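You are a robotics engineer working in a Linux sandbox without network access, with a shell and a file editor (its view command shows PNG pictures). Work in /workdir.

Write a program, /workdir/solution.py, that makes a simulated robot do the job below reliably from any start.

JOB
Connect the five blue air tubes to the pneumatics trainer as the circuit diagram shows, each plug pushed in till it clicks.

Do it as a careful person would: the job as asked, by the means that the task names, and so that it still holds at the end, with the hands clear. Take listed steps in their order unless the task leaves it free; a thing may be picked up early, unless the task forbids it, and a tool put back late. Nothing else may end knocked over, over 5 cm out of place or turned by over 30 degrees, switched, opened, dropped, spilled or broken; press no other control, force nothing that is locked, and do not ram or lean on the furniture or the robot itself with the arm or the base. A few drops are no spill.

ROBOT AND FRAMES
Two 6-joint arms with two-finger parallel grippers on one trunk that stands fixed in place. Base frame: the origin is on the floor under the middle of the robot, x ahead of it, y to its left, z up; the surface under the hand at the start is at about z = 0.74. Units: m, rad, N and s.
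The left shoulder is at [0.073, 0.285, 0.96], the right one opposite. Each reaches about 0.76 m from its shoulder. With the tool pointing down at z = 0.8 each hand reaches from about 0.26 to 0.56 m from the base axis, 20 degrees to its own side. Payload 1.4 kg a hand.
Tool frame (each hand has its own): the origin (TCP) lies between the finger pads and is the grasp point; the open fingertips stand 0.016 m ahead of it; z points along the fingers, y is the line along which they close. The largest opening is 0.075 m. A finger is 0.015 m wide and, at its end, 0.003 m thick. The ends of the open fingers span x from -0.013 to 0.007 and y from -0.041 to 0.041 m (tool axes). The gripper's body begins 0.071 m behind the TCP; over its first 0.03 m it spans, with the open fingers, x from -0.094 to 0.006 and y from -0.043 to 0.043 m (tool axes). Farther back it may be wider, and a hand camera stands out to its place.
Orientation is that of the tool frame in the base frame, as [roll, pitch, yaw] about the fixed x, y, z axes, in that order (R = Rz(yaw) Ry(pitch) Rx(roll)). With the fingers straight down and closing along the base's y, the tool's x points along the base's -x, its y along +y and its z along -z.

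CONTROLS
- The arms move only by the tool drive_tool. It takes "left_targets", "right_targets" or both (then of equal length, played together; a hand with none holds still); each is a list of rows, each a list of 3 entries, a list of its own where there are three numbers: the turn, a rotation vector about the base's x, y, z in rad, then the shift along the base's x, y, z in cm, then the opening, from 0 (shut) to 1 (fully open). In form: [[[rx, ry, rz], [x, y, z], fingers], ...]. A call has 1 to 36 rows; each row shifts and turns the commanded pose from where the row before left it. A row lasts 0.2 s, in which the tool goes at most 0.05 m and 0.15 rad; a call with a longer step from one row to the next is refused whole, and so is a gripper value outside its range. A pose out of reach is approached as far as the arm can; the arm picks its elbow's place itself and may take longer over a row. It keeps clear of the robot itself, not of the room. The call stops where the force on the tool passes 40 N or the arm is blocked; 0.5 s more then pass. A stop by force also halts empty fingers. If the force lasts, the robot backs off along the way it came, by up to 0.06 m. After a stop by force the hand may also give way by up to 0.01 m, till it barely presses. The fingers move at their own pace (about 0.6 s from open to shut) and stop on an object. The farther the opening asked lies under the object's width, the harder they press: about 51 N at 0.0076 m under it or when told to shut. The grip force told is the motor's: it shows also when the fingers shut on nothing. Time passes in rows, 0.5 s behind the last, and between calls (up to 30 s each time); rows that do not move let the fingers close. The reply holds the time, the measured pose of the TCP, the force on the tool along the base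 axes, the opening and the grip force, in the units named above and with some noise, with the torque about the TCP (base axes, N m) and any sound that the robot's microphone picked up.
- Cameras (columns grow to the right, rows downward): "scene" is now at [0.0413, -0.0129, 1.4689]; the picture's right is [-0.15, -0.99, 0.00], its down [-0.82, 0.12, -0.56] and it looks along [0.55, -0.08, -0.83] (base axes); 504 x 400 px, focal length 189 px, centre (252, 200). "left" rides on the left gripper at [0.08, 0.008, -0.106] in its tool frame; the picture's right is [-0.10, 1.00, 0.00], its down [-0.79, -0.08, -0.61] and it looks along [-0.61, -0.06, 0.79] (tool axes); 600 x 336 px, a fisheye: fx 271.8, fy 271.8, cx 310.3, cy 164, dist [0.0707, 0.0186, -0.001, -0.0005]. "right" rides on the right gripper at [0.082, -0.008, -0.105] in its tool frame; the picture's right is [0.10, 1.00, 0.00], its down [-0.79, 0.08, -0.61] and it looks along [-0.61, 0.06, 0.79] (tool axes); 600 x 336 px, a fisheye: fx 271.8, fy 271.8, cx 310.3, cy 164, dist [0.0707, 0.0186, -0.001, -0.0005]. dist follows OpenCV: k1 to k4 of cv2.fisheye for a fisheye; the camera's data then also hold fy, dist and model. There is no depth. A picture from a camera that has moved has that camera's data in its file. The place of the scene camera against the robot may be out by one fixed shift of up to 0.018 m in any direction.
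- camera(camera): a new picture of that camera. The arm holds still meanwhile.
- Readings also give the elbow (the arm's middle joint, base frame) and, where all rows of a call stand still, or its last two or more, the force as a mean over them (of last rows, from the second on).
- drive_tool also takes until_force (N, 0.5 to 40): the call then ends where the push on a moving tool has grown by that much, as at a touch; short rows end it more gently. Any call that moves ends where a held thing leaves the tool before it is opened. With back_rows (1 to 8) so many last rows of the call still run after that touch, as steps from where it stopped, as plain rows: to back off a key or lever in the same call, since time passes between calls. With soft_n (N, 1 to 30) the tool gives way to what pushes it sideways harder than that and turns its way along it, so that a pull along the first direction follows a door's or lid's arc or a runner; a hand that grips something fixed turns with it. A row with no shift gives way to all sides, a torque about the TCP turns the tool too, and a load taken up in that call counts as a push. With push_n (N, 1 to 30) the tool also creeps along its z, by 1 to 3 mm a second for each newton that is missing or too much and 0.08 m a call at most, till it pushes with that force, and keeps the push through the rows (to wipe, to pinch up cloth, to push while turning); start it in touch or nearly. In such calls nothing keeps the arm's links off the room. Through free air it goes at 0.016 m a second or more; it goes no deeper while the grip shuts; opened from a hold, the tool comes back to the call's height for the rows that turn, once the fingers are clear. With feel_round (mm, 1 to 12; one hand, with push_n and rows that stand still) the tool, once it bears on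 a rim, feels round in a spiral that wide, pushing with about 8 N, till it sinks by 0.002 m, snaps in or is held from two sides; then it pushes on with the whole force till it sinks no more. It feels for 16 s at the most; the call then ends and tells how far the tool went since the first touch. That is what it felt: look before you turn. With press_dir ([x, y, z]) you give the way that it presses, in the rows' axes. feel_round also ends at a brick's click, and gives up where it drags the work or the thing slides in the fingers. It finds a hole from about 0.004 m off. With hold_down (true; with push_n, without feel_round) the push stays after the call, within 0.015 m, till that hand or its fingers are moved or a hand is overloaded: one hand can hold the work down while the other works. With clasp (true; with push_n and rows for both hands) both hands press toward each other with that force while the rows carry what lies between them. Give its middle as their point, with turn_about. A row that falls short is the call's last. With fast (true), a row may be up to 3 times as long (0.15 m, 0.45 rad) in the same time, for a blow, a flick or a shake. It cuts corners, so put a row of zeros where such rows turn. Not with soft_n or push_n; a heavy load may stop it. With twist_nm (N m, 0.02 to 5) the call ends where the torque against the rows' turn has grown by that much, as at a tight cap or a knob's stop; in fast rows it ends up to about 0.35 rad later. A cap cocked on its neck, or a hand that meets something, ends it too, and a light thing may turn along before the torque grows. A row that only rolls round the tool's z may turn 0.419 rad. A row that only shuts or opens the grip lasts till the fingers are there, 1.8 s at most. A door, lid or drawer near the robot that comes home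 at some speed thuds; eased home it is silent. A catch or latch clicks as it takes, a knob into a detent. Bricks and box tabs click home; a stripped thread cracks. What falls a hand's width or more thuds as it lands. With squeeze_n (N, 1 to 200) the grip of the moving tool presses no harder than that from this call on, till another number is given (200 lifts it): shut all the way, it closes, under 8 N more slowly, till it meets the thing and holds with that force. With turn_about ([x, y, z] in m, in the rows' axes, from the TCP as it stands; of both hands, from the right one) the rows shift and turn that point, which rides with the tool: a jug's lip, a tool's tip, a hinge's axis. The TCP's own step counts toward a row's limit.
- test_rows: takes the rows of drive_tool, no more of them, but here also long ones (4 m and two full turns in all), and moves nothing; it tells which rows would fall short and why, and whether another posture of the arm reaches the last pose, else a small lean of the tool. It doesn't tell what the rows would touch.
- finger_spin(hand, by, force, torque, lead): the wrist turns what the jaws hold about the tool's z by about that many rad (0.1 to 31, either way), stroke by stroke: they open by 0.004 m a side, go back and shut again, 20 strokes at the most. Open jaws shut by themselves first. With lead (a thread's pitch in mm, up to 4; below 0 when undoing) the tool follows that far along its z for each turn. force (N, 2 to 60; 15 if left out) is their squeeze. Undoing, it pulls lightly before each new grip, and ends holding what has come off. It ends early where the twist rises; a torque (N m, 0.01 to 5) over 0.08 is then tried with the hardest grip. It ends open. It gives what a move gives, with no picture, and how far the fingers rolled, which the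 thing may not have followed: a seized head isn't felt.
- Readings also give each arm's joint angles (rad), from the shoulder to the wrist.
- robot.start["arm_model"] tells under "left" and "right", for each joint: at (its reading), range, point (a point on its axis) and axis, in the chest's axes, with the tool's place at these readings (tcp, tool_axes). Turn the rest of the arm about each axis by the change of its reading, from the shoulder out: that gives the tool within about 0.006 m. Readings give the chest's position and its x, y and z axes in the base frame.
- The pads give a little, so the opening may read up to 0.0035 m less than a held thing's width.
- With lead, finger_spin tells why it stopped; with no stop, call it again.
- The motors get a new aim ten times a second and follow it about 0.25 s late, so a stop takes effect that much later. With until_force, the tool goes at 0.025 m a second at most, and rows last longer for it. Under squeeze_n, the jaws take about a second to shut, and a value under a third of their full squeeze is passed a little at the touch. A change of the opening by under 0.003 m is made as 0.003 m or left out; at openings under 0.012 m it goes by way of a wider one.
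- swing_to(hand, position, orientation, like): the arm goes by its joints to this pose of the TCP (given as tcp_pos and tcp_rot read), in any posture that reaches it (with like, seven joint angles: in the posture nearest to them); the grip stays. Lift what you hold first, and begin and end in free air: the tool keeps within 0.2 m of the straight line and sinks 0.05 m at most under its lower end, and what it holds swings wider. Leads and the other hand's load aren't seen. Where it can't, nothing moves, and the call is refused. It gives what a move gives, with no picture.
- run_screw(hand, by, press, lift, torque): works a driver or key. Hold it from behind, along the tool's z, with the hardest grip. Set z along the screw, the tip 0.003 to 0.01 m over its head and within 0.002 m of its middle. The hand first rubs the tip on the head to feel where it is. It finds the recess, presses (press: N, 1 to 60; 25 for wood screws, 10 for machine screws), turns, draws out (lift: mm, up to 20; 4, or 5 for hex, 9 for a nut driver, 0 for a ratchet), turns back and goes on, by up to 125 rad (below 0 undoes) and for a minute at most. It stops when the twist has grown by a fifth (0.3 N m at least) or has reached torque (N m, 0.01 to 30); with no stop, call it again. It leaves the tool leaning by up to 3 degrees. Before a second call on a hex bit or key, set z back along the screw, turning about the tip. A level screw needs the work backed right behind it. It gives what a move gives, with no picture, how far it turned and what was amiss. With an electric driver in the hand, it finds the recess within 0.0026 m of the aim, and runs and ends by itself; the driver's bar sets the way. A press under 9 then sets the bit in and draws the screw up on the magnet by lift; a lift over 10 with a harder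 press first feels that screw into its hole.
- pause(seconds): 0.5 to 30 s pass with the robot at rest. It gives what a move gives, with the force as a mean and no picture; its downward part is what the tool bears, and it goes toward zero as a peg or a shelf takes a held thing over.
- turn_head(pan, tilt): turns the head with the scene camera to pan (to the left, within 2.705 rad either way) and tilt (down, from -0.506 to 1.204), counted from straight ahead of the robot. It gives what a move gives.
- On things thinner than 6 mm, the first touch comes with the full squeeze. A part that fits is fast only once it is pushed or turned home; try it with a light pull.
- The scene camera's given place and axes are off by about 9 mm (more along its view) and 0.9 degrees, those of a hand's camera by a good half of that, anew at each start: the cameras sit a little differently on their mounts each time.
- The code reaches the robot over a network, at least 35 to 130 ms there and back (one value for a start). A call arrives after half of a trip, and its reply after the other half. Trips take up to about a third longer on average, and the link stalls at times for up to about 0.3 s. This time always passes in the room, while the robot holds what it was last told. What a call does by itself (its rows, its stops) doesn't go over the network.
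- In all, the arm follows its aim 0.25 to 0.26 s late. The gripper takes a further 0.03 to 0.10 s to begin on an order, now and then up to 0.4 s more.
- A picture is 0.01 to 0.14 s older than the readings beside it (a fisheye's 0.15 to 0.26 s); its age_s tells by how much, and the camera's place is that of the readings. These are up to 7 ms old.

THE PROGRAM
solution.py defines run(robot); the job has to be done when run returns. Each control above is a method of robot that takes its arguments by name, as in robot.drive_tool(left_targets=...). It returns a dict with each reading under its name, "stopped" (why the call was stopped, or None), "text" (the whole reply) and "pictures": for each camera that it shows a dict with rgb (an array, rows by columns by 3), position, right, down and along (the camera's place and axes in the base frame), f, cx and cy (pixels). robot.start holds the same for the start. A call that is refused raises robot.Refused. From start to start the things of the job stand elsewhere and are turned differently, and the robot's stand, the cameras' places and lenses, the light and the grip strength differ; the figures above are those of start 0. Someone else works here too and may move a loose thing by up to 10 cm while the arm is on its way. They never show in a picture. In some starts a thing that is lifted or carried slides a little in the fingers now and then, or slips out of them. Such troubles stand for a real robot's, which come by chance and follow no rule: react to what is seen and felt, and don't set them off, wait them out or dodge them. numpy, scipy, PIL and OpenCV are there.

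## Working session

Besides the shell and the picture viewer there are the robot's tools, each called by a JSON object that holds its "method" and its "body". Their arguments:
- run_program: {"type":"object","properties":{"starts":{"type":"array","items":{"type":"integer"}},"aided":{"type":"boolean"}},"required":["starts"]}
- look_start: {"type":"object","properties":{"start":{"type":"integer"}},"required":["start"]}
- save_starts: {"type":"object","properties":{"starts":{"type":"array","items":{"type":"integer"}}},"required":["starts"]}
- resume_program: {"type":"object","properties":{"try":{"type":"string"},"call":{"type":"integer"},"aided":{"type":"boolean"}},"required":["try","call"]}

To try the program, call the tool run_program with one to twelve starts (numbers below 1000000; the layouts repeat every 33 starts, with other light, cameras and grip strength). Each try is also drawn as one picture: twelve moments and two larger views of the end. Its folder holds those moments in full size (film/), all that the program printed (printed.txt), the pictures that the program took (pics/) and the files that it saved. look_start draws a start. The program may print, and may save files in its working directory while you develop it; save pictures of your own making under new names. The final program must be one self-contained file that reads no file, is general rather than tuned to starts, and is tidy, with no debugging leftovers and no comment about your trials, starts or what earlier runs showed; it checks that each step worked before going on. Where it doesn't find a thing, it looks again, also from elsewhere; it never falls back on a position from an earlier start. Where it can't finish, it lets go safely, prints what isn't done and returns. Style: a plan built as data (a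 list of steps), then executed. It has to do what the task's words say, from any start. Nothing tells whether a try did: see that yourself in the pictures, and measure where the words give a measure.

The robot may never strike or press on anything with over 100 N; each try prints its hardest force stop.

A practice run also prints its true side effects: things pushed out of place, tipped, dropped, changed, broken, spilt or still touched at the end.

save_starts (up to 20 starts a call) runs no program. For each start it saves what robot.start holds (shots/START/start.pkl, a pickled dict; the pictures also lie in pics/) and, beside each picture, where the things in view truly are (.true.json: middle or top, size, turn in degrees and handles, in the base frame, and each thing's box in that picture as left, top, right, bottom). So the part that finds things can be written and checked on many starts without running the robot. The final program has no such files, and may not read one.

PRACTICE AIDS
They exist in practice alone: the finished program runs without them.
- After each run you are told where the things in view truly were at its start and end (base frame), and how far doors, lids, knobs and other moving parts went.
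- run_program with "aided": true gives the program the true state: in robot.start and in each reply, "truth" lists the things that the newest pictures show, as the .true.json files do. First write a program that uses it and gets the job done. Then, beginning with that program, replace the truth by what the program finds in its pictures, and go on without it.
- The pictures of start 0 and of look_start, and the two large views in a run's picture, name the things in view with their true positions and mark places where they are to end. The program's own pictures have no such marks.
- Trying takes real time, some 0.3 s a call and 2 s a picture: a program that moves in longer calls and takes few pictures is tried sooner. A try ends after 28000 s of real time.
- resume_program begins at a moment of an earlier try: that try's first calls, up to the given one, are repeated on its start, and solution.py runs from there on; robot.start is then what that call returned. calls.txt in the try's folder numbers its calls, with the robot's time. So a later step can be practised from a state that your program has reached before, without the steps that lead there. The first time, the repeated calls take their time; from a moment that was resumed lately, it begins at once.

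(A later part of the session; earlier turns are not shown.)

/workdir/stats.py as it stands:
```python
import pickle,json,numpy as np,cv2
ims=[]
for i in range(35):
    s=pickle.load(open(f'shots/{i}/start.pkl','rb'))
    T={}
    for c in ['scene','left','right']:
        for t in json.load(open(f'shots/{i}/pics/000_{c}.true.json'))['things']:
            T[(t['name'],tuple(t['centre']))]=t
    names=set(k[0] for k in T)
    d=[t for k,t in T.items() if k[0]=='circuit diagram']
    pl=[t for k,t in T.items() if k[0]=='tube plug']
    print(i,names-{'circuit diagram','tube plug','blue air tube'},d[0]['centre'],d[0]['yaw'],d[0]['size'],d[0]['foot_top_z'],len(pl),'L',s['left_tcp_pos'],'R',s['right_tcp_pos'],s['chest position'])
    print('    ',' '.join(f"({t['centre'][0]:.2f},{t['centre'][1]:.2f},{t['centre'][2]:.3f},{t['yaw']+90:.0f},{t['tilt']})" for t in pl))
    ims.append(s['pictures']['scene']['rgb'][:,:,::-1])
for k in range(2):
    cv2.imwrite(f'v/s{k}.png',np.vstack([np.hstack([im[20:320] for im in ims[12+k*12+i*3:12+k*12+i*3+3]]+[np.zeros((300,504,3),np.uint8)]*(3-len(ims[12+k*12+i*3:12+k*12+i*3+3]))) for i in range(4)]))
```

```bash
cd /workdir; sed -i "s/^    pl=/    d=d or [dict(centre=None,yaw=None,size=None,foot_top_z=None)]\n    pl=/" stats.py; sed -i "s/d\[0\]\['size'\],d\[0\]\['foot_top_z'\],//; s/,s\['chest position'\]//" stats.py; python3 stats.py
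```

```text
0 set() [0.717, -0.091, 0.873] -93.0 10 L [0.2745, 0.0133, 1.0078] R [0.3291, -0.2213, 1.0065]
     (0.44,0.28,0.746,-4,90) (0.43,0.19,0.746,-4,90) (0.45,0.06,0.746,-26,90) (0.41,-0.02,0.747,-27,86) (0.52,0.01,0.746,2,90) (0.52,-0.07,0.746,2,90) (0.51,-0.12,0.746,-10,90) (0.50,-0.20,0.746,-10,90) (0.50,-0.36,0.746,-17,90) (0.48,-0.44,0.746,-17,90)
1 set() [0.653, 0.039, 0.873] -88.0 10 L [0.3039, 0.1393, 1.0068] R [0.2974, -0.1508, 1.0069]
     (0.39,0.34,0.746,3,90) (0.40,0.25,0.746,3,90) (0.38,0.21,0.746,8,90) (0.39,0.13,0.746,8,90) (0.40,0.02,0.746,-2,90) (0.40,-0.06,0.746,-2,90) (0.36,-0.10,0.746,-11,90) (0.34,-0.18,0.746,-11,90) (0.45,-0.24,0.746,-6,90) (0.44,-0.33,0.746,-6,90)
2 set() None None 10 L [0.3082, 0.1259, 1.0073] R [0.303, -0.1393, 1.0065]
     (0.47,0.24,0.746,-1,90) (0.47,0.15,0.746,0,90) (0.37,0.10,0.746,3,90) (0.38,0.02,0.746,3,90) (0.51,0.01,0.746,5,90) (0.52,-0.07,0.746,5,90) (0.42,-0.10,0.746,1,90) (0.42,-0.18,0.746,1,90) (0.39,-0.24,0.746,-3,90) (0.39,-0.33,0.746,-3,90)
3 {'teal t-shirt'} None None 10 L [0.2568, 0.0993, 1.0093] R [0.2595, -0.463, 1.003]
     (0.51,0.38,0.746,-22,90) (0.47,0.30,0.746,-22,90) (0.37,0.08,0.746,-4,90) (0.36,-0.01,0.746,-4,90) (0.50,0.02,0.746,8,90) (0.52,-0.06,0.746,9,89) (0.44,-0.07,0.746,-18,90) (0.41,-0.15,0.746,-18,90) (0.45,-0.24,0.746,9,90) (0.46,-0.33,0.746,9,90)
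4 set() [0.651, 0.069, 0.873] -89.0 10 L [0.3195, 0.2305, 1.007] R [0.2657, -0.0596, 1.0065]
     (0.47,0.39,0.746,-24,90) (0.43,0.31,0.746,-24,90) (0.40,0.24,0.746,20,90) (0.43,0.16,0.746,20,90) (0.42,0.11,0.746,21,90) (0.44,0.04,0.746,25,90) (0.35,-0.14,0.749,176,88) (0.33,-0.16,0.747,130,96) (0.40,-0.20,0.746,32,90) (0.44,-0.27,0.746,32,90)
5 set() None None 10 L [0.2627, 0.4613, 1.0055] R [0.3041, -0.137, 1.007]
     (0.42,0.33,0.746,2,90) (0.42,0.24,0.746,2,90) (0.43,0.19,0.746,-6,90) (0.42,0.11,0.746,-6,90) (0.46,0.02,0.746,15,90) (0.48,-0.06,0.746,15,90) (0.36,-0.05,0.747,-3,85) (0.36,-0.09,0.751,18,88) (0.36,-0.16,0.746,-31,90) (0.33,-0.23,0.746,-25,90)
6 set() None None 10 L [0.3278, 0.2207, 1.007] R [0.2565, -0.0915, 1.0063]
     (0.43,0.36,0.746,-6,90) (0.42,0.27,0.746,-6,90) (0.49,0.26,0.746,-19,90) (0.47,0.18,0.746,-19,90) (0.49,0.07,0.746,-10,90) (0.47,-0.01,0.746,-10,90) (0.46,-0.08,0.746,10,90) (0.48,-0.16,0.746,9,90) (0.36,-0.25,0.747,-61,86) (0.35,-0.27,0.746,-32,90)
7 set() None None 10 L [0.2814, 0.436, 1.0092] R [0.3242, -0.2257, 1.0067]
     (0.39,0.20,0.748,-5,87) (0.39,0.12,0.746,-6,90) (0.53,0.20,0.746,-34,90) (0.48,0.13,0.746,-32,90) (0.46,-0.02,0.746,-19,90) (0.43,-0.10,0.746,-19,90) (0.41,-0.15,0.746,-17,90) (0.39,-0.23,0.746,-17,90) (0.51,-0.35,0.746,6,90) (0.52,-0.43,0.746,6,90)
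8 set() None None 10 L [0.2573, 0.0922, 1.0079] R [0.3059, -0.1333, 1.0069]
     (0.43,0.32,0.746,-23,90) (0.40,0.24,0.746,-23,90) (0.36,0.07,0.746,6,90) (0.36,0.02,0.746,16,90) (0.50,0.04,0.746,-27,90) (0.46,-0.04,0.746,-29,92) (0.42,-0.10,0.746,-33,90) (0.38,-0.17,0.746,-33,90) (0.42,-0.23,0.746,-3,90) (0.42,-0.31,0.746,-3,90)
9 set() None None 10 L [0.2818, 0.4345, 1.0062] R [0.2868, -0.1696, 1.0068]
     (0.41,0.21,0.746,14,90) (0.43,0.13,0.746,16,88) (0.49,0.13,0.746,-11,90) (0.48,0.05,0.746,-11,90) (0.42,0.02,0.746,26,90) (0.46,-0.05,0.746,26,90) (0.46,-0.18,0.746,-22,90) (0.43,-0.26,0.746,-22,90) (0.45,-0.33,0.746,23,90) (0.48,-0.40,0.746,23,90)
10 set() None None 10 L [0.2959, 0.4082, 1.0065] R [0.2884, -0.2694, 1.0073]
     (0.52,0.29,0.746,-20,90) (0.49,0.21,0.746,-20,90) (0.46,0.09,0.746,29,90) (0.50,0.01,0.746,30,90) (0.49,-0.08,0.746,0,90) (0.49,-0.16,0.746,0,90) (0.41,-0.17,0.746,-8,90) (0.40,-0.25,0.746,-8,90) (0.50,-0.28,0.746,-1,90) (0.50,-0.37,0.746,-1,90)
11 set() None None 10 L [0.2996, 0.1454, 1.0073] R [0.3079, -0.1276, 1.0062]
     (0.40,0.31,0.746,36,90) (0.45,0.24,0.746,36,90) (0.43,0.18,0.746,28,90) (0.47,0.11,0.746,28,90) (0.40,0.02,0.746,39,90) (0.41,0.01,0.746,65,90) (0.50,-0.14,0.746,4,90) (0.51,-0.23,0.746,1,90) (0.41,-0.29,0.746,29,90) (0.45,-0.37,0.746,29,90)
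12 set() [0.712, -0.113, 0.873] -88.0 10 L [0.3086, 0.1304, 1.0069] R [0.2977, -0.1498, 1.0065]
     (0.52,0.31,0.746,-30,90) (0.48,0.24,0.746,-30,90) (0.50,0.09,0.746,7,90) (0.51,0.01,0.746,7,90) (0.51,0.04,0.746,0,90) (0.51,-0.04,0.746,8,90) (0.41,-0.11,0.746,23,90) (0.45,-0.18,0.746,23,90) (0.46,-0.29,0.746,14,90) (0.47,-0.38,0.746,14,90)
13 set() None None 10 L [0.2954, 0.156, 1.007] R [0.3031, -0.1453, 1.0093]
     (0.43,0.35,0.746,19,90) (0.45,0.27,0.746,19,90) (0.41,0.15,0.746,-22,90) (0.38,0.08,0.746,-22,90) (0.45,0.02,0.746,33,90) (0.50,-0.05,0.746,33,90) (0.41,-0.03,0.746,9,90) (0.42,-0.11,0.746,9,90) (0.46,-0.22,0.746,20,90) (0.49,-0.30,0.746,20,90)
14 set() None None 10 L [0.3015, 0.1416, 1.0072] R [0.2534, -0.1003, 1.0072]
     (0.42,0.38,0.746,28,90) (0.46,0.31,0.746,28,90) (0.41,0.13,0.747,-7,86) (0.39,0.04,0.746,-11,90) (0.51,0.17,0.746,-17,90) (0.49,0.09,0.746,-16,90) (0.40,-0.03,0.746,-18,90) (0.37,-0.11,0.746,-18,90) (0.47,-0.09,0.746,37,90) (0.52,-0.16,0.746,37,90)
15 {'teal t-shirt'} None None 10 L [0.3056, 0.1345, 1.0082] R [0.2603, -0.4635, 1.0049]
     (0.41,0.33,0.746,38,90) (0.47,0.27,0.746,38,90) (0.46,0.14,0.747,-47,87) (0.40,0.09,0.746,-42,90) (0.50,0.07,0.746,10,90) (0.51,-0.01,0.746,10,90) (0.43,-0.09,0.746,22,90) (0.46,-0.16,0.746,27,87) (0.47,-0.14,0.747,-10,87) (0.46,-0.22,0.746,-9,90)
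16 set() [0.657, 0.009, 0.873] -89.0 10 L [0.2783, 0.183, 1.0068] R [0.2613, -0.0824, 1.0068]
     (0.46,0.42,0.746,-14,90) (0.44,0.34,0.746,-14,90) (0.43,0.25,0.746,-31,90) (0.39,0.18,0.746,-31,90) (0.42,0.11,0.746,-4,90) (0.42,0.03,0.746,-4,90) (0.45,-0.04,0.746,-24,90) (0.41,-0.11,0.746,-24,90) (0.41,-0.22,0.746,18,90) (0.44,-0.30,0.746,18,90)
17 set() None None 10 L [0.2621, 0.4607, 1.0039] R [0.2425, -0.1242, 1.0313]
     (0.45,0.33,0.746,30,88) (0.49,0.25,0.746,27,90) (0.46,0.17,0.747,-49,85) (0.41,0.11,0.746,-42,90) (0.47,0.03,0.746,11,90) (0.49,-0.05,0.746,11,90) (0.43,-0.14,0.746,27,90) (0.47,-0.22,0.746,27,90) (0.41,-0.27,0.746,5,90) (0.41,-0.35,0.746,5,90)
18 set() None None 10 L [0.3065, 0.1321, 1.0077] R [0.304, -0.1379, 1.0068]
     (0.36,0.30,0.746,6,90) (0.37,0.22,0.746,6,90) (0.43,0.09,0.746,2,90) (0.44,0.01,0.746,3,90) (0.50,-0.07,0.746,-29,90) (0.45,-0.16,0.746,-34,90) (0.47,-0.08,0.747,22,86) (0.50,-0.20,0.746,7,90) (0.42,-0.28,0.746,-3,90) (0.42,-0.36,0.746,-3,90)
19 set() [0.652, -0.113, 0.873] -92.0 10 L [0.2709, 0.0374, 1.008] R [0.2681, -0.1991, 1.0339]
     (0.34,0.13,0.746,31,90) (0.37,0.08,0.747,43,86) (0.41,-0.01,0.746,-22,90) (0.33,-0.13,0.747,-46,85) (0.45,-0.05,0.746,13,90) (0.46,-0.14,0.746,7,90) (0.31,-0.15,0.751,44,88) (0.35,-0.18,0.746,56,91) (0.35,-0.29,0.747,-51,85) (0.28,-0.34,0.746,-52,90)
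20 set() None None 10 L [0.2612, 0.0832, 1.0076] R [0.3037, -0.1442, 1.0096]
     (0.41,0.35,0.746,-25,90) (0.38,0.28,0.746,-25,90) (0.50,0.16,0.746,0,90) (0.50,0.08,0.746,0,90) (0.50,0.03,0.746,8,90) (0.51,-0.06,0.746,8,90) (0.42,-0.10,0.746,-10,90) (0.41,-0.18,0.746,-10,90) (0.46,-0.23,0.746,-16,90) (0.44,-0.31,0.746,-16,90)
21 set() None None 10 L [0.2978, 0.1526, 1.0072] R [0.2947, -0.1563, 1.0068]
     (0.50,0.38,0.746,16,90) (0.52,0.30,0.746,16,90) (0.51,0.19,0.746,-7,90) (0.50,0.11,0.746,-6,90) (0.46,0.04,0.746,-3,90) (0.46,-0.05,0.746,-4,90) (0.42,-0.02,0.746,-35,88) (0.39,-0.08,0.746,-29,90) (0.52,-0.21,0.746,4,90) (0.52,-0.29,0.746,4,90)
22 set() [0.653, -0.087, 0.873] -92.0 10 L [0.2589, 0.0837, 1.0067] R [0.3205, -0.2277, 1.0068]
     (0.42,0.32,0.746,-4,90) (0.41,0.23,0.746,-4,90) (0.39,0.11,0.746,-18,90) (0.36,0.03,0.747,-18,87) (0.45,0.07,0.746,-13,90) (0.43,-0.02,0.746,-12,90) (0.43,-0.17,0.746,-25,90) (0.40,-0.25,0.746,-25,90) (0.37,-0.29,0.746,-17,90) (0.34,-0.37,0.746,-17,90)
23 set() None None 10 L [0.2621, 0.4609, 1.0286] R [0.2699, -0.0774, 1.0282]
     (0.45,0.36,0.746,7,90) (0.46,0.28,0.746,7,90) (0.52,0.25,0.746,-32,90) (0.48,0.18,0.746,-32,90) (0.46,0.07,0.746,33,90) (0.50,-0.00,0.746,33,90) (0.46,-0.10,0.747,-43,86) (0.43,-0.15,0.746,-27,90) (0.42,-0.25,0.746,-9,90) (0.41,-0.34,0.746,-9,90)
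24 set() [0.702, 0.01, 0.873] -90.0 10 L [0.3084, 0.1243, 1.0075] R [0.2931, -0.161, 1.007]
     (0.36,0.32,0.746,31,90) (0.41,0.25,0.746,31,90) (0.47,0.08,0.746,27,90) (0.51,0.01,0.746,27,90) (0.43,0.04,0.746,8,90) (0.44,-0.04,0.746,8,90) (0.39,-0.00,0.746,-33,90) (0.35,-0.07,0.746,-33,90) (0.44,-0.15,0.746,-21,90) (0.41,-0.23,0.746,-21,90)
25 set() None None 10 L [0.2431, 0.1212, 1.0289] R [0.2545, -0.0988, 1.0072]
     (0.39,0.39,0.746,36,90) (0.43,0.32,0.746,36,90) (0.38,0.16,0.746,-27,90) (0.37,0.14,0.746,-1,90) (0.49,0.15,0.746,-39,90) (0.43,0.09,0.746,-40,90) (0.46,-0.06,0.746,17,90) (0.47,-0.10,0.746,29,90) (0.46,-0.26,0.746,-46,90) (0.45,-0.29,0.746,-20,90)
26 set() [0.661, -0.077, 0.873] -94.0 10 L [0.2709, 0.0325, 1.0079] R [0.3224, -0.2281, 1.0072]
     (0.40,0.21,0.746,-2,90) (0.40,0.13,0.746,-2,90) (0.32,0.05,0.746,27,90) (0.35,-0.02,0.746,27,90) (0.41,-0.09,0.746,22,90) (0.44,-0.16,0.746,23,90) (0.37,-0.18,0.746,-26,90) (0.32,-0.26,0.747,-28,86) (0.44,-0.26,0.746,-13,90) (0.42,-0.34,0.746,-13,90)
27 set() None None 10 L [0.3146, 0.2383, 1.007] R [0.2644, -0.0654, 1.007]
     (0.48,0.48,0.746,-4,90) (0.47,0.39,0.746,-4,90) (0.39,0.27,0.746,15,90) (0.41,0.19,0.746,15,90) (0.52,0.22,0.746,-23,90) (0.49,0.14,0.746,-23,90) (0.43,0.11,0.746,4,90) (0.44,0.03,0.746,4,90) (0.49,-0.21,0.746,-14,90) (0.47,-0.29,0.746,-14,90)
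28 set() [0.705, 0.045, 0.873] -89.0 10 L [0.3013, 0.1445, 1.0077] R [0.3045, -0.138, 1.0068]
     (0.46,0.35,0.746,10,90) (0.48,0.27,0.746,10,90) (0.47,0.19,0.746,-8,90) (0.46,0.12,0.746,0,90) (0.51,0.04,0.746,-25,90) (0.47,-0.03,0.746,-25,90) (0.48,-0.09,0.746,-28,90) (0.44,-0.16,0.746,-28,90) (0.52,-0.26,0.746,-17,90) (0.50,-0.34,0.746,-17,90)
29 set() [0.67, 0.152, 0.873] -92.0 10 L [0.2948, 0.2639, 1.0338] R [0.2685, -0.0464, 1.0066]
     (0.39,0.44,0.746,-2,90) (0.39,0.39,0.746,13,90) (0.39,0.32,0.747,-22,85) (0.37,0.24,0.746,-20,90) (0.43,0.15,0.746,-37,90) (0.38,0.08,0.746,-37,90) (0.29,0.09,0.746,40,90) (0.35,0.02,0.746,40,90) (0.37,-0.12,0.746,16,90) (0.40,-0.20,0.746,16,90)
30 set() [0.705, -0.13, 0.873] -92.0 10 L [0.2619, 0.4602, 1.0074] R [0.295, -0.1542, 1.007]
     (0.51,0.33,0.746,-4,90) (0.51,0.25,0.746,-4,90) (0.45,0.18,0.747,20,86) (0.47,0.13,0.747,32,87) (0.53,0.15,0.746,-7,90) (0.52,0.07,0.746,-6,90) (0.46,-0.12,0.746,-19,90) (0.43,-0.20,0.746,-19,90) (0.37,-0.22,0.746,28,90) (0.41,-0.30,0.746,28,90)
31 set() None None 10 L [0.282, 0.4356, 1.0054] R [0.2397, -0.4886, 1.006]
     (0.42,0.21,0.746,11,90) (0.43,0.10,0.747,2,86) (0.50,0.18,0.746,17,90) (0.53,0.11,0.746,21,90) (0.51,0.06,0.746,-21,90) (0.48,-0.02,0.746,-21,90) (0.52,-0.16,0.746,-35,90) (0.47,-0.23,0.746,-38,90) (0.47,-0.19,0.747,7,85) (0.48,-0.27,0.746,9,90)
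32 set() [0.712, -0.07, 0.873] -93.0 10 L [0.2624, 0.4601, 1.006] R [0.307, -0.1302, 1.0064]
     (0.39,0.31,0.746,-8,90) (0.38,0.23,0.746,-8,90) (0.39,0.16,0.746,3,90) (0.40,0.08,0.746,3,90) (0.48,0.14,0.746,30,90) (0.52,0.06,0.746,30,90) (0.48,-0.10,0.746,10,90) (0.50,-0.18,0.746,10,90) (0.46,-0.29,0.746,-6,90) (0.45,-0.37,0.746,-6,90)
33 set() [0.717, -0.091, 0.873] -93.0 10 L [0.266, 0.0672, 1.008] R [0.324, -0.2279, 1.0067]
     (0.44,0.28,0.746,-4,90) (0.43,0.19,0.746,-4,90) (0.45,0.06,0.746,-26,90) (0.41,-0.02,0.747,-27,86) (0.52,0.01,0.746,2,90) (0.52,-0.07,0.746,2,90) (0.51,-0.12,0.746,-10,90) (0.50,-0.20,0.746,-10,90) (0.50,-0.36,0.746,-17,90) (0.48,-0.44,0.746,-17,90)
34 set() [0.653, 0.039, 0.873] -88.0 10 L [0.2974, 0.1531, 1.007] R [0.259, -0.0868, 1.0067]
     (0.39,0.34,0.746,3,90) (0.40,0.25,0.746,3,90) (0.38,0.21,0.746,8,90) (0.39,0.13,0.746,8,90) (0.40,0.02,0.746,-2,90) (0.40,-0.06,0.746,-2,90) (0.36,-0.10,0.746,-11,90) (0.34,-0.18,0.746,-11,90) (0.45,-0.24,0.746,-6,90) (0.44,-0.33,0.746,-6,90)
```

View /workdir/v/s0.png

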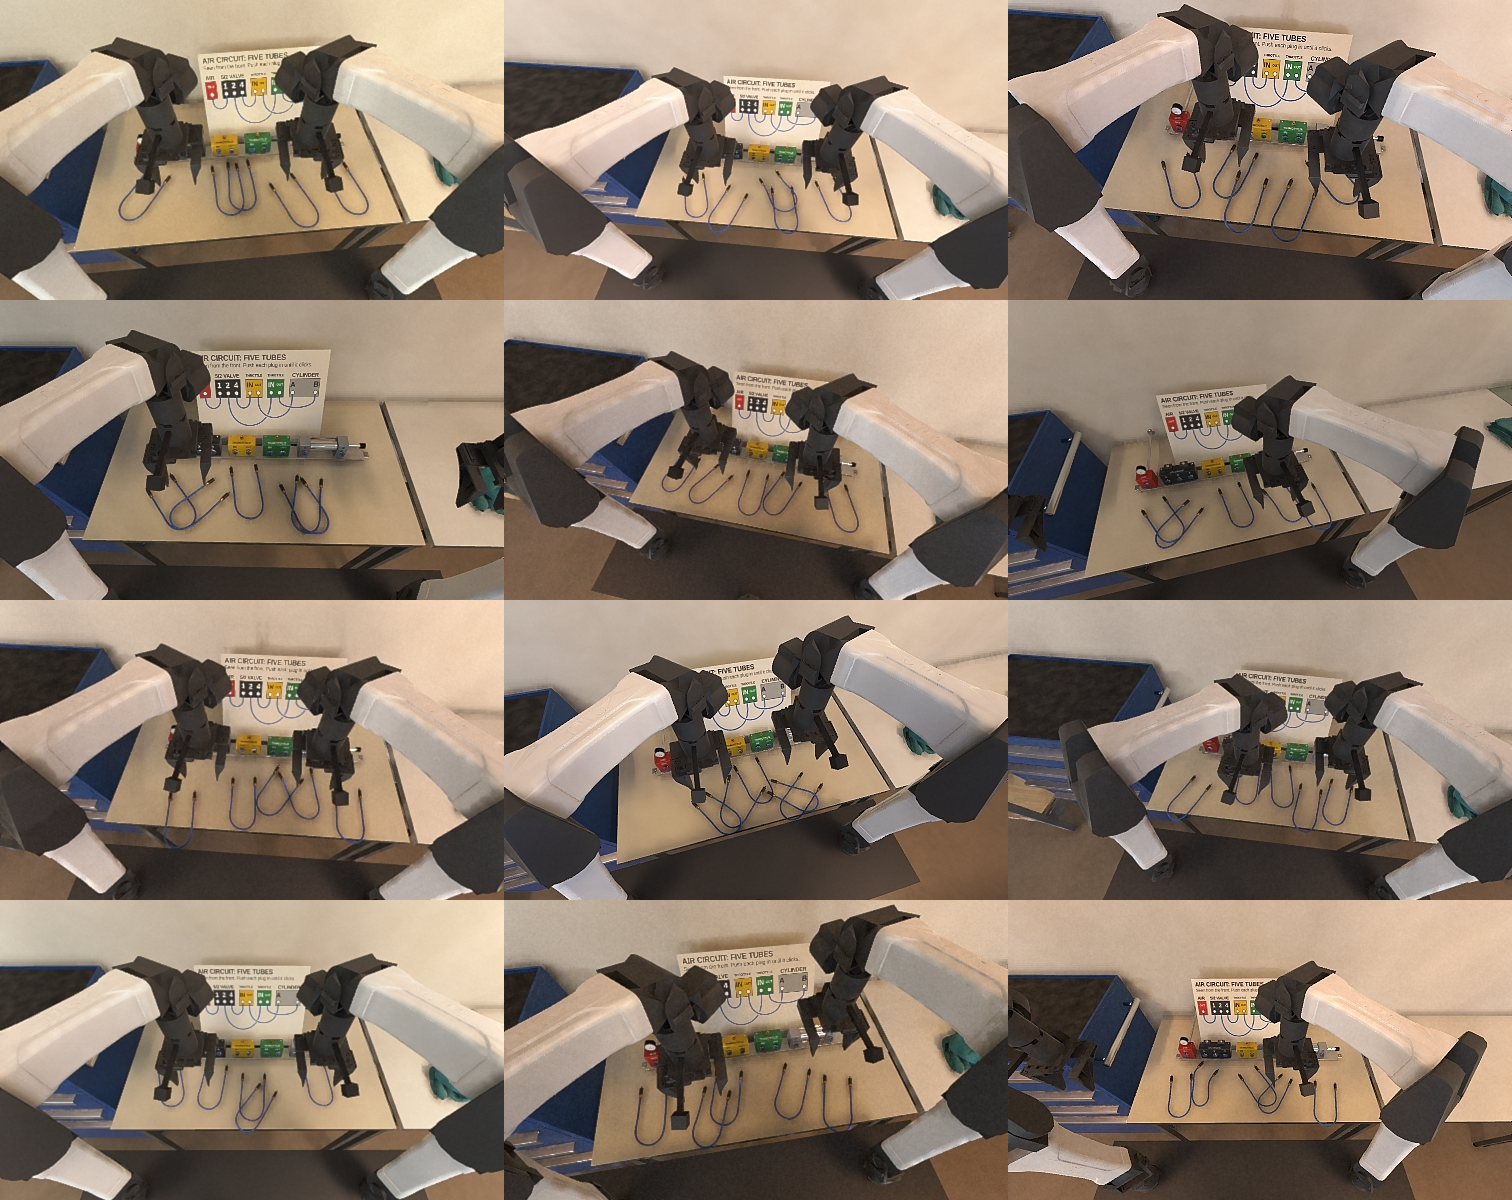

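```bash
cd /workdir
cat > solution.py <<'E'
import numpy as np, pickle
from scipy.spatial.transform import Rotation as Ro
def R_of(rpy): return Ro.from_euler('xyz',rpy).as_matrix()
def tool(tilt,yaw=0):
    return (Ro.from_euler('z',yaw)*Ro.from_euler('y',-tilt)).as_matrix()@np.diag([-1,1,-1.])
def run(robot):
    st={'r':robot.start}
    cmd={h:[np.array(robot.start[h+'_tcp_pos']),R_of(robot.start[h+'_tcp_rot']),1.0] for h in('left','right')}
    log=[]
    def go(**t):
        n=1
        d={}
        for h,(p,R) in t.items():
            dp=np.array(p)-cmd[h][0]; dr=Ro.from_matrix(R@cmd[h][1].T).as_rotvec()
            d[h]=(dp,dr); n=max(n,int(np.ceil(max(np.linalg.norm(dp)/0.03,np.linalg.norm(dr)/0.1))))
            cmd[h][0]=np.array(p);cmd[h][1]=R
        r=robot.drive_tool(**{h+'_targets':[[list(dr/n),list(dp/n*100),cmd[h][2]]]*n for h,(dp,dr) in d.items()})
        print(r['text']); print('pics',list(r.get('pictures',{})))
        for h in t: print(h,'err',np.round(np.array(r[h+'_tcp_pos'])-cmd[h][0],4),np.round(Ro.from_matrix(R_of(r[h+'_tcp_rot'])@cmd[h][1].T).as_rotvec(),3))
        return r
    def cam(c):
        r=robot.camera(camera=c); log.append(r); return r
    go(left=([0.27,0.40,1.0],tool(0)),right=([0.27,-0.40,1.0],tool(0)))
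    r=cam('scene'); print(r['text'],list(r.keys()))
    d=[t for t in r['truth'] if t['name']=='circuit diagram'][0]
    print(d)
    x,y=d['centre'][:2]
    go(left=([x-0.25,y+0.05,0.92],tool(0.6)))
    cam('left')
    go(left=([x-0.20,y+0.2,0.84],tool(0.45)))
    cam('left')
    go(left=([x-0.15,y+0.2,0.80],tool(0.45)))
    cam('left')
    go(left=([x-0.15,y+0.1,0.80],tool(0.45)))
    cam('left')
    go(left=([x-0.15,y+0.0,0.80],tool(0.45)))
    cam('left')
    cam('scene')
    go(left=([0.27,0.40,1.0],tool(0)))
    go(right=([x-0.20,y-0.2,0.84],tool(0.45)))
    cam('right')
    go(right=([x-0.15,y-0.2,0.80],tool(0.45)))
    cam('right')
    go(right=([x-0.15,y-0.1,0.80],tool(0.45)))
    cam('right')
    pickle.dump(log,open('log.pkl','wb'))
E
```

```text
(no output)
```

{"method": "run_program", "body": {"starts": [1], "aided": true}}

```text
start 1: the program crashed; ended at 2 s after 2 calls; force stops 0; side effects: none; picture: runs/005_start1/film.png
truly, at the start (base frame, m): blue air tube middle [0.287, 0.289, 0.744]; tube plug middle [0.39, 0.338, 0.746], turned -87.0 degrees; tube plug middle [0.395, 0.254, 0.746], turned -87.0 degrees; blue air tube middle [0.278, 0.154, 0.744]; tube plug middle [0.377, 0.211, 0.746], turned -82.0 degrees; tube plug middle [0.389, 0.128, 0.746], turned -82.0 degrees; blue air tube middle [0.293, -0.016, 0.744]; tube plug middle [0.401, 0.023, 0.746], turned -92.0 degrees; tube plug middle [0.398, -0.061, 0.746], turned -92.0 degrees; blue air tube middle [0.245, -0.122, 0.743]; tube plug middle [0.358, -0.101, 0.746], turned -101.0 degrees; tube plug middle [0.342, -0.184, 0.746], turned -101.0 degrees; blue air tube middle [0.337, -0.275, 0.744]; tube plug middle [0.447, -0.244, 0.746], turned -96.0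 degrees; tube plug middle [0.439, -0.327, 0.746], turned -96.0 degrees; circuit diagram middle [0.653, 0.039, 0.873], turned -88.0 degrees
truly, at the end (base frame, m): blue air tube middle [0.287, 0.289, 0.744]; tube plug middle [0.39, 0.338, 0.746], turned -87.0 degrees; tube plug middle [0.395, 0.254, 0.746], turned -87.0 degrees; blue air tube middle [0.278, 0.154, 0.744]; tube plug middle [0.377, 0.211, 0.746], turned -82.0 degrees; tube plug middle [0.389, 0.128, 0.746], turned -82.0 degrees; blue air tube middle [0.293, -0.016, 0.744]; tube plug middle [0.401, 0.023, 0.746], turned -92.0 degrees; tube plug middle [0.398, -0.061, 0.746], turned -92.0 degrees; blue air tube middle [0.245, -0.122, 0.743]; tube plug middle [0.358, -0.101, 0.746], turned -101.0 degrees; tube plug middle [0.342, -0.184, 0.746], turned -101.0 degrees; blue air tube middle [0.337, -0.275, 0.744]; tube plug middle [0.447, -0.244, 0.746], turned -96.0 degrees; tube plug middle [0.439, -0.327, 0.746], turned -96.0 degrees
clock: 2.4
left_tcp_pos: [0.2689, 0.3999, 1.0005]
left_tcp_rot: [3.129, -0.009, -3.142]
left_ft_force: [-1.8, -1.6, -1.3]
left_moment: [0.01, 0.12, 0.06]
left_opening: 0.0749
left_grip_force: 0.1
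left_joint angles: [-0.368, 0.005, 0.0, 1.742, 1.4, 1.585, -0.368]
left_elbow: [0.08, 0.308, 1.224]
right_tcp_pos: [0.268, -0.4012, 1.0004]
right_tcp_rot: [-3.136, -0.007, 3.141]
right_ft_force: [-0.6, 0.9, -1.3]
right_moment: [0.0, 0.0, -0.06]
right_opening: 0.0749
right_grip_force: 0.1
right_joint angles: [-0.377, 0.003, 0.0, 1.742, 1.4, 1.578, -0.377]
right_elbow: [0.079, -0.308, 1.224]
left joints allow a turn about the tool's z of: [1.745, -2.618]
right joints allow a turn about the tool's z of: [2.618, -1.745]
chest position: [0.0, 0.0001, 0.9601]
chest axes: [[1.0, 0.0, 0.0], [0.0, 1.0, 0.0], [0.0, 0.0, 1.0]]
head pan, tilt: [0.033, 1.117]
pics []
left err [-0.0011 -0.0001  0.0005] [ 0.013  0.009 -0.   ]
right err [-0.002  -0.0012  0.0004] [-0.006  0.007 -0.001]
taken ['stopped', 'text', 'taken', 'truth', 'pictures']
Traceback (most recent call last):
  File "solution.py", line 25, in run
    d=[t for t in r['truth'] if t['name']=='circuit diagram'][0]
      ~~~~~~~~~~~~~~~~~~~~~~~~~~~~~~~~~~~~~~~~~~~~~~~~~~~~~~~^^^
IndexError: list index out of range
```

```bash
cd /workdir; python3 - <<'E'
s=open('solution.py').read()
s=s.replace("""    d=[t for t in r['truth'] if t['name']=='circuit diagram'][0]
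    print(d)
    x,y=d['centre'][:2]
""","    x,y=0.653,0.039\n")
s=s.replace("print(r['text']); print('pics',list(r.get('pictures',{})))","print(r['clock'],r['stopped'],[r[h+'_ft_force'] for h in t],[r[h+'_joint angles'] for h in t])")
open('solution.py','w').write(s)
E
```

```text
(no output)
```

{"method": "run_program", "body": {"starts": [1], "aided": true}}

```text
start 1: the program ran to its end; ended at 21 s after 20 calls; force stops 1, the hardest at 40 N; side effects: none; picture: runs/006_start1/film.png
truly, at the start (base frame, m): blue air tube middle [0.287, 0.289, 0.744]; tube plug middle [0.39, 0.338, 0.746], turned -87.0 degrees; tube plug middle [0.395, 0.254, 0.746], turned -87.0 degrees; blue air tube middle [0.278, 0.154, 0.744]; tube plug middle [0.377, 0.211, 0.746], turned -82.0 degrees; tube plug middle [0.389, 0.128, 0.746], turned -82.0 degrees; blue air tube middle [0.293, -0.016, 0.744]; tube plug middle [0.401, 0.023, 0.746], turned -92.0 degrees; tube plug middle [0.398, -0.061, 0.746], turned -92.0 degrees; blue air tube middle [0.245, -0.122, 0.743]; tube plug middle [0.358, -0.101, 0.746], turned -101.0 degrees; tube plug middle [0.342, -0.184, 0.746], turned -101.0 degrees; blue air tube middle [0.337, -0.275, 0.744]; tube plug middle [0.447, -0.244, 0.746], turned -96.0 degrees; tube plug middle [0.439, -0.327, 0.746], turned -96.0 degrees; circuit diagram middle [0.653, 0.039, 0.873], turned -88.0 degrees
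truly, at the end (base frame, m): blue air tube middle [0.287, 0.289, 0.744]; tube plug middle [0.39, 0.338, 0.746], turned -87.0 degrees; tube plug middle [0.395, 0.254, 0.746], turned -87.0 degrees; blue air tube middle [0.278, 0.154, 0.744]; tube plug middle [0.377, 0.211, 0.746], turned -82.0 degrees; tube plug middle [0.389, 0.128, 0.746], turned -82.0 degrees; blue air tube middle [0.293, -0.016, 0.744]; tube plug middle [0.401, 0.023, 0.746], turned -92.0 degrees; tube plug middle [0.398, -0.061, 0.746], turned -92.0 degrees; blue air tube middle [0.245, -0.122, 0.743]; tube plug middle [0.358, -0.101, 0.746], turned -101.0 degrees; tube plug middle [0.342, -0.184, 0.746], turned -101.0 degrees; blue air tube middle [0.337, -0.275, 0.744]; tube plug middle [0.447, -0.244, 0.746], turned -96.0 degrees; tube plug middle [0.439, -0.327, 0.746], turned -96.0 degrees; circuit diagram middle [0.653, 0.039, 0.873], turned -88.0 degrees
2.4 None [[-2.1, -1.7, -1.5], [2.6, 0.0, 0.6]] [[-0.368, 0.003, 0.0, 1.74, 1.401, 1.585, -0.37], [-0.379, 0.005, 0.0, 1.74, 1.403, 1.58, -0.379]]
left err [-0.0014  0.0002  0.0008] [ 0.013  0.009 -0.   ]
right err [-0.0022 -0.0015  0.0005] [-0.006  0.009 -0.001]
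taken ['stopped', 'text', 'taken', 'truth', 'pictures']
5.4 None [[-3.2, 2.4, -0.9]] [[0.635, 0.208, 0.0, 1.895, 0.539, 1.906, 0.545]]
left err [-0.0039  0.0021 -0.0018] [-0.001  0.008 -0.006]
7.3 None [[-4.0, -1.2, -1.1]] [[0.164, 0.375, 0.0, 1.984, 0.346, 1.646, 0.154]]
left err [-0.0028  0.0022 -0.0018] [0.001 0.007 0.006]
8.6 stopped in row 3 (left hand): the force on the tool passed its limit at 40 N (the readings are from after the stop); the commanded pose is now the measured one [[0.5, 0.2, 0.0]] [[0.15, 0.546, 0.0, 1.84, 0.323, 1.635, 0.138]]
left err [-0.0171  0.0009  0.0118] [0.001 0.012 0.002]
10.1 None [[-2.3, 1.9, 0.4]] [[0.379, 0.627, 0.0, 1.7, 0.398, 1.728, 0.347]]
left err [-0.0172  0.0034  0.0128] [-0.003  0.007  0.   ]
11.5 None [[-7.0, 16.2, 7.4]] [[0.511, 0.773, 0.0, 1.393, 0.744, 1.99, 0.492]]
left err [-0.0211  0.0796  0.0239] [0.243 0.049 0.085]
15.4 None [[-1.1, -1.1, -2.1]] [[-0.405, -0.049, 0.0, 1.744, 1.45, 1.574, -0.394]]
left err [-0.0183  0.0011  0.0128] [0.002 0.005 0.011]
18.4 None [[-4.9, -2.6, 0.2]] [[0.361, 0.44, 0.0, 1.873, 0.415, 1.721, 0.33]]
right err [-0.0033 -0.0035  0.0004] [ 0.001  0.01  -0.001]
19.7 None [[-2.2, 0.5, 2.6]] [[0.326, 0.651, 0.0, 1.681, 0.408, 1.714, 0.3]]
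right err [-0.0094 -0.0034  0.0069] [-0.01   0.024 -0.005]
21.1 None [[-7.4, -18.9, 10.0]] [[0.447, 0.782, 0.0, 1.41, 0.738, 2.004, 0.424]]
right err [-0.0145 -0.0925  0.0176] [-0.288  0.076 -0.089]
```

```bash
cd /workdir; ls runs/006_start1 runs/006_start1/pics; cat runs/006_start1/calls.txt | cut -c1-200 | head -30; python3 -c "
import pickle,cv2,numpy as np
L=pickle.load(open('runs/006_start1/log.pkl','rb'))
ims=[list(r['pictures'].values())[0]['rgb'] for r in L]
h=[im[::-1,::-1,::-1] for im in ims if im.shape[0]==336]
cv2.imwrite('v/a.png',np.vstack([np.hstack(h[i*2:i*2+2]) for i in range(4)]))
cv2.imwrite('v/b.png',cv2.resize(ims[0][:280,60:460,::-1],None,fx=3.5,fy=3.5,interpolation=cv2.INTER_CUBIC))
"
```

```text
runs/006_start1:
calls.txt
film
film.png
log.pkl
pics
printed.txt
solution.py

runs/006_start1/pics:
000_left.json
000_left.png
000_right.json
000_right.png
000_scene.json
000_scene.png
002_scene.json
002_scene.png
004_left.json
004_left.png
006_left.json
006_left.png
009_left.json
009_left.png
011_left.json
011_left.png
013_left.json
013_left.png
014_scene.json
014_scene.png
018_right.json
018_right.png
020_right.json
020_right.png
022_right.json
022_right.png
1 2.4 s drive_tool
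2 2.4 s camera
3 5.4 s drive_tool
4 5.5 s camera
5 7.3 s drive_tool
6 7.3 s camera
7 8.6 s drive_tool
8 8.7 s camera
9 10.1 s drive_tool
10 10.1 s camera
11 11.5 s drive_tool
12 11.6 s camera
13 11.7 s camera
14 15.4 s drive_tool
15 18.4 s drive_tool
16 18.5 s camera
17 19.7 s drive_tool
18 19.7 s camera
19 21.1 s drive_tool
20 21.2 s camera
```

View /workdir/v/a.png

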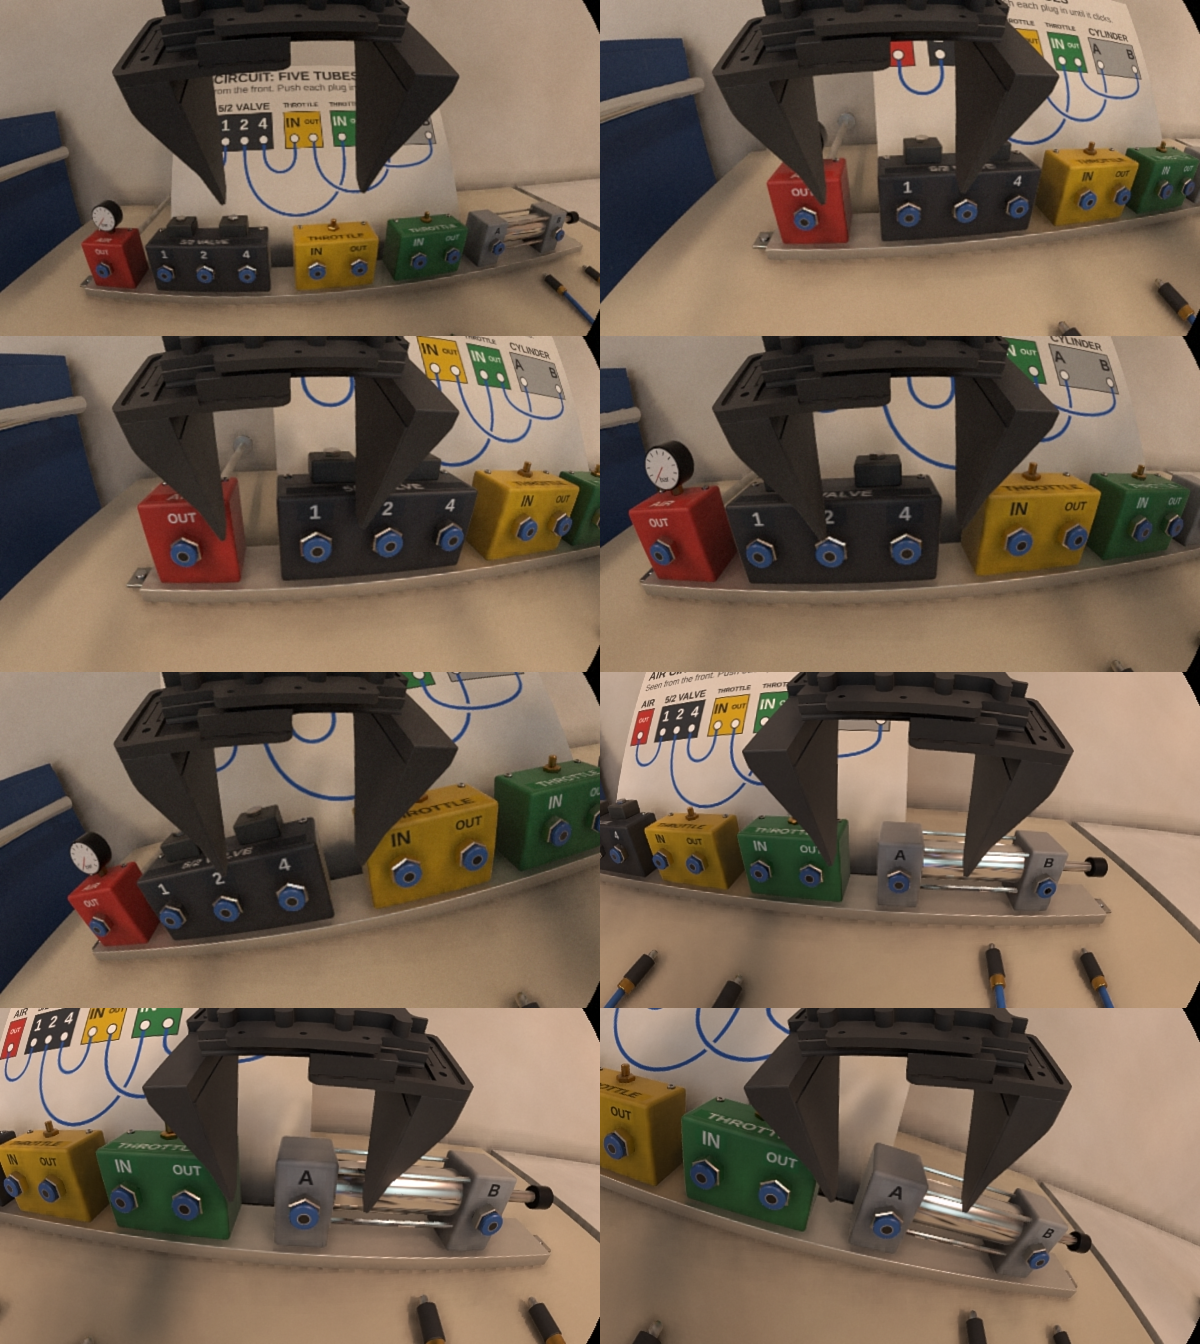

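View /workdir/v/b.png

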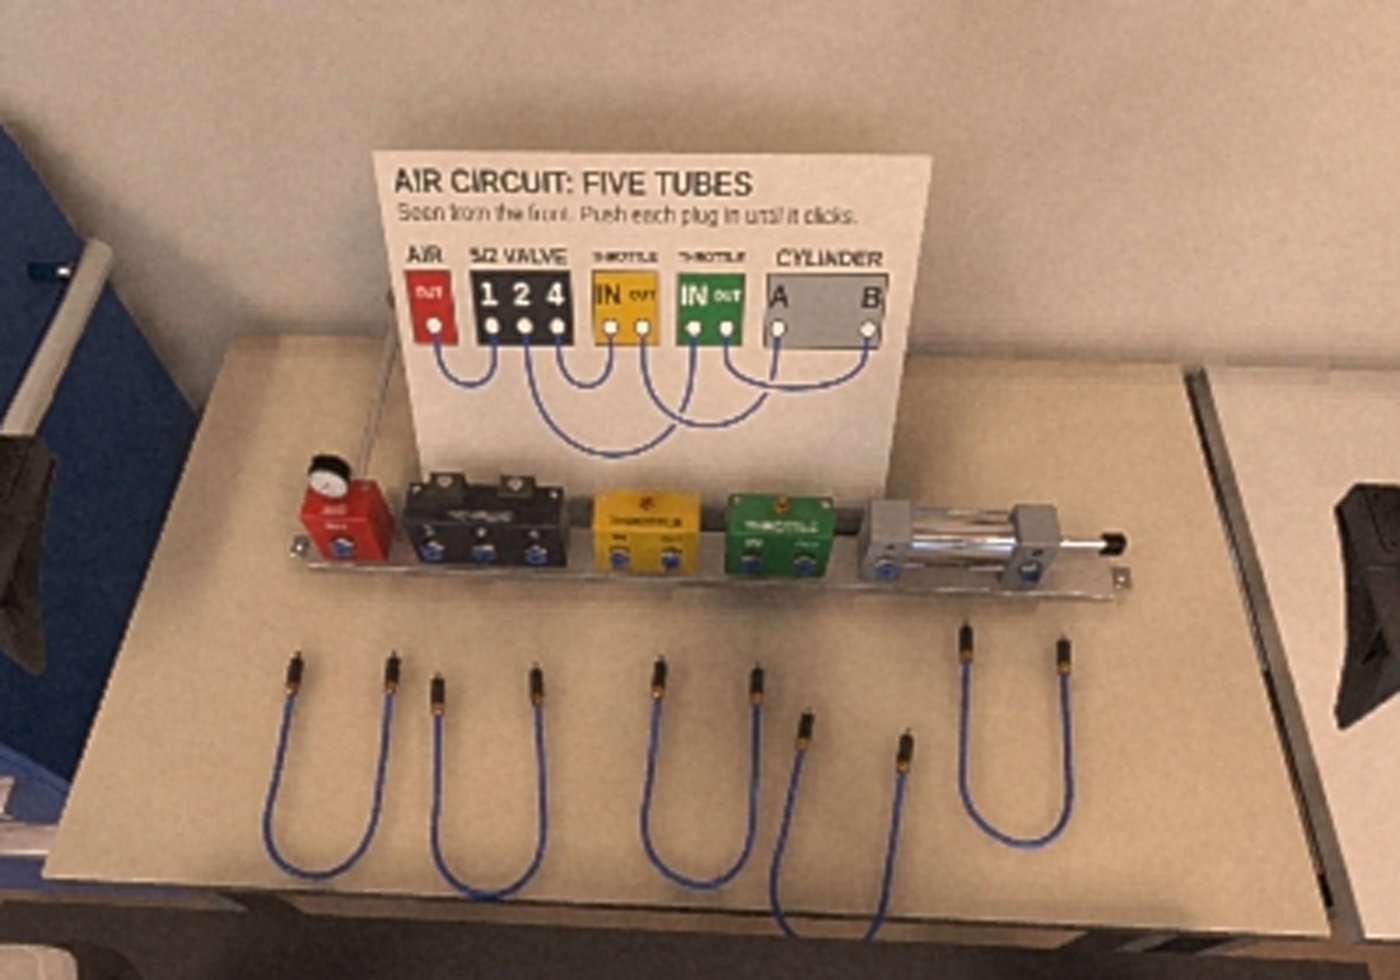

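```bash
cd /workdir; cat > lib.py <<'E'
import numpy as np, cv2, pickle, json, glob
from scipy.spatial.transform import Rotation as Ro
from scipy.optimize import least_squares
def camR(p):
    R=np.array([p['right'],p['down'],p['along']],float).T
    u,_,vt=np.linalg.svd(R); return u@vt
def proj_c(p,X):
    X=np.atleast_2d(X)
    if p.get('model')=='fisheye':
        r=np.hypot(X[:,0],X[:,1])+1e-12; t=np.arctan2(r,X[:,2]); k=p['dist']
        td=t*(1+k[0]*t**2+k[1]*t**4+k[2]*t**6+k[3]*t**8)
        return np.c_[p['cx']+p['f']*td*X[:,0]/r,p['cy']+p['fy']*td*X[:,1]/r]
    return np.c_[p['cx']+p['f']*X[:,0]/X[:,2],p['cy']+p['f']*X[:,1]/X[:,2]]
def proj(p,X,R=None,t=None):
    R=camR(p) if R is None else R; t=p['position'] if t is None else t
    return proj_c(p,(np.atleast_2d(X)-t)@R)
def ray_c(p,uv):
    uv=np.atleast_2d(uv).astype(float)
    x=(uv[:,0]-p['cx'])/p['f']; y=(uv[:,1]-p['cy'])/p.get('fy',p['f'])
    if p.get('model')=='fisheye':
        td=np.hypot(x,y)+1e-12; t=td.copy(); k=p['dist']
        for _ in range(20): t=td/(1+k[0]*t**2+k[1]*t**4+k[2]*t**6+k[3]*t**8)
        return np.c_[np.sin(t)*x/td,np.sin(t)*y/td,np.cos(t)]
    d=np.c_[x,y,np.ones_like(x)]; return d/np.linalg.norm(d,axis=1)[:,None]
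def loadpic(path):
    p=json.load(open(path[:-4]+'.json')); p={k:(np.array(v) if isinstance(v,list) else v) for k,v in p.items()}
    p['rgb']=cv2.imread(path)[:,:,::-1].copy(); return p
def save(name,rgb,z=1,flip=False):
    im=rgb[::-1,::-1] if flip else rgb
    im=np.ascontiguousarray(im[:,:,::-1]) if im.ndim==3 else np.ascontiguousarray(im)
    if z!=1: im=cv2.resize(im,None,fx=z,fy=z,interpolation=cv2.INTER_CUBIC)
    cv2.imwrite('/workdir/v/'+name+'.png',im)
def grid(ims,n):
    ims=list(ims)
    while len(ims)%n: ims.append(np.zeros_like(ims[0]))
    return np.vstack([np.hstack(ims[i:i+n]) for i in range(0,len(ims),n)])
E
python3 -c "
from lib import *
a=loadpic('runs/006_start1/pics/011_left.png')['rgb'][::-1,::-1]
b=loadpic('runs/006_start1/pics/018_right.png')['rgb'][::-1,::-1]
save('a',np.vstack([a[150:260,120:400],b[150:336,270:550]]),5)
"
```

```text
(no output)
```

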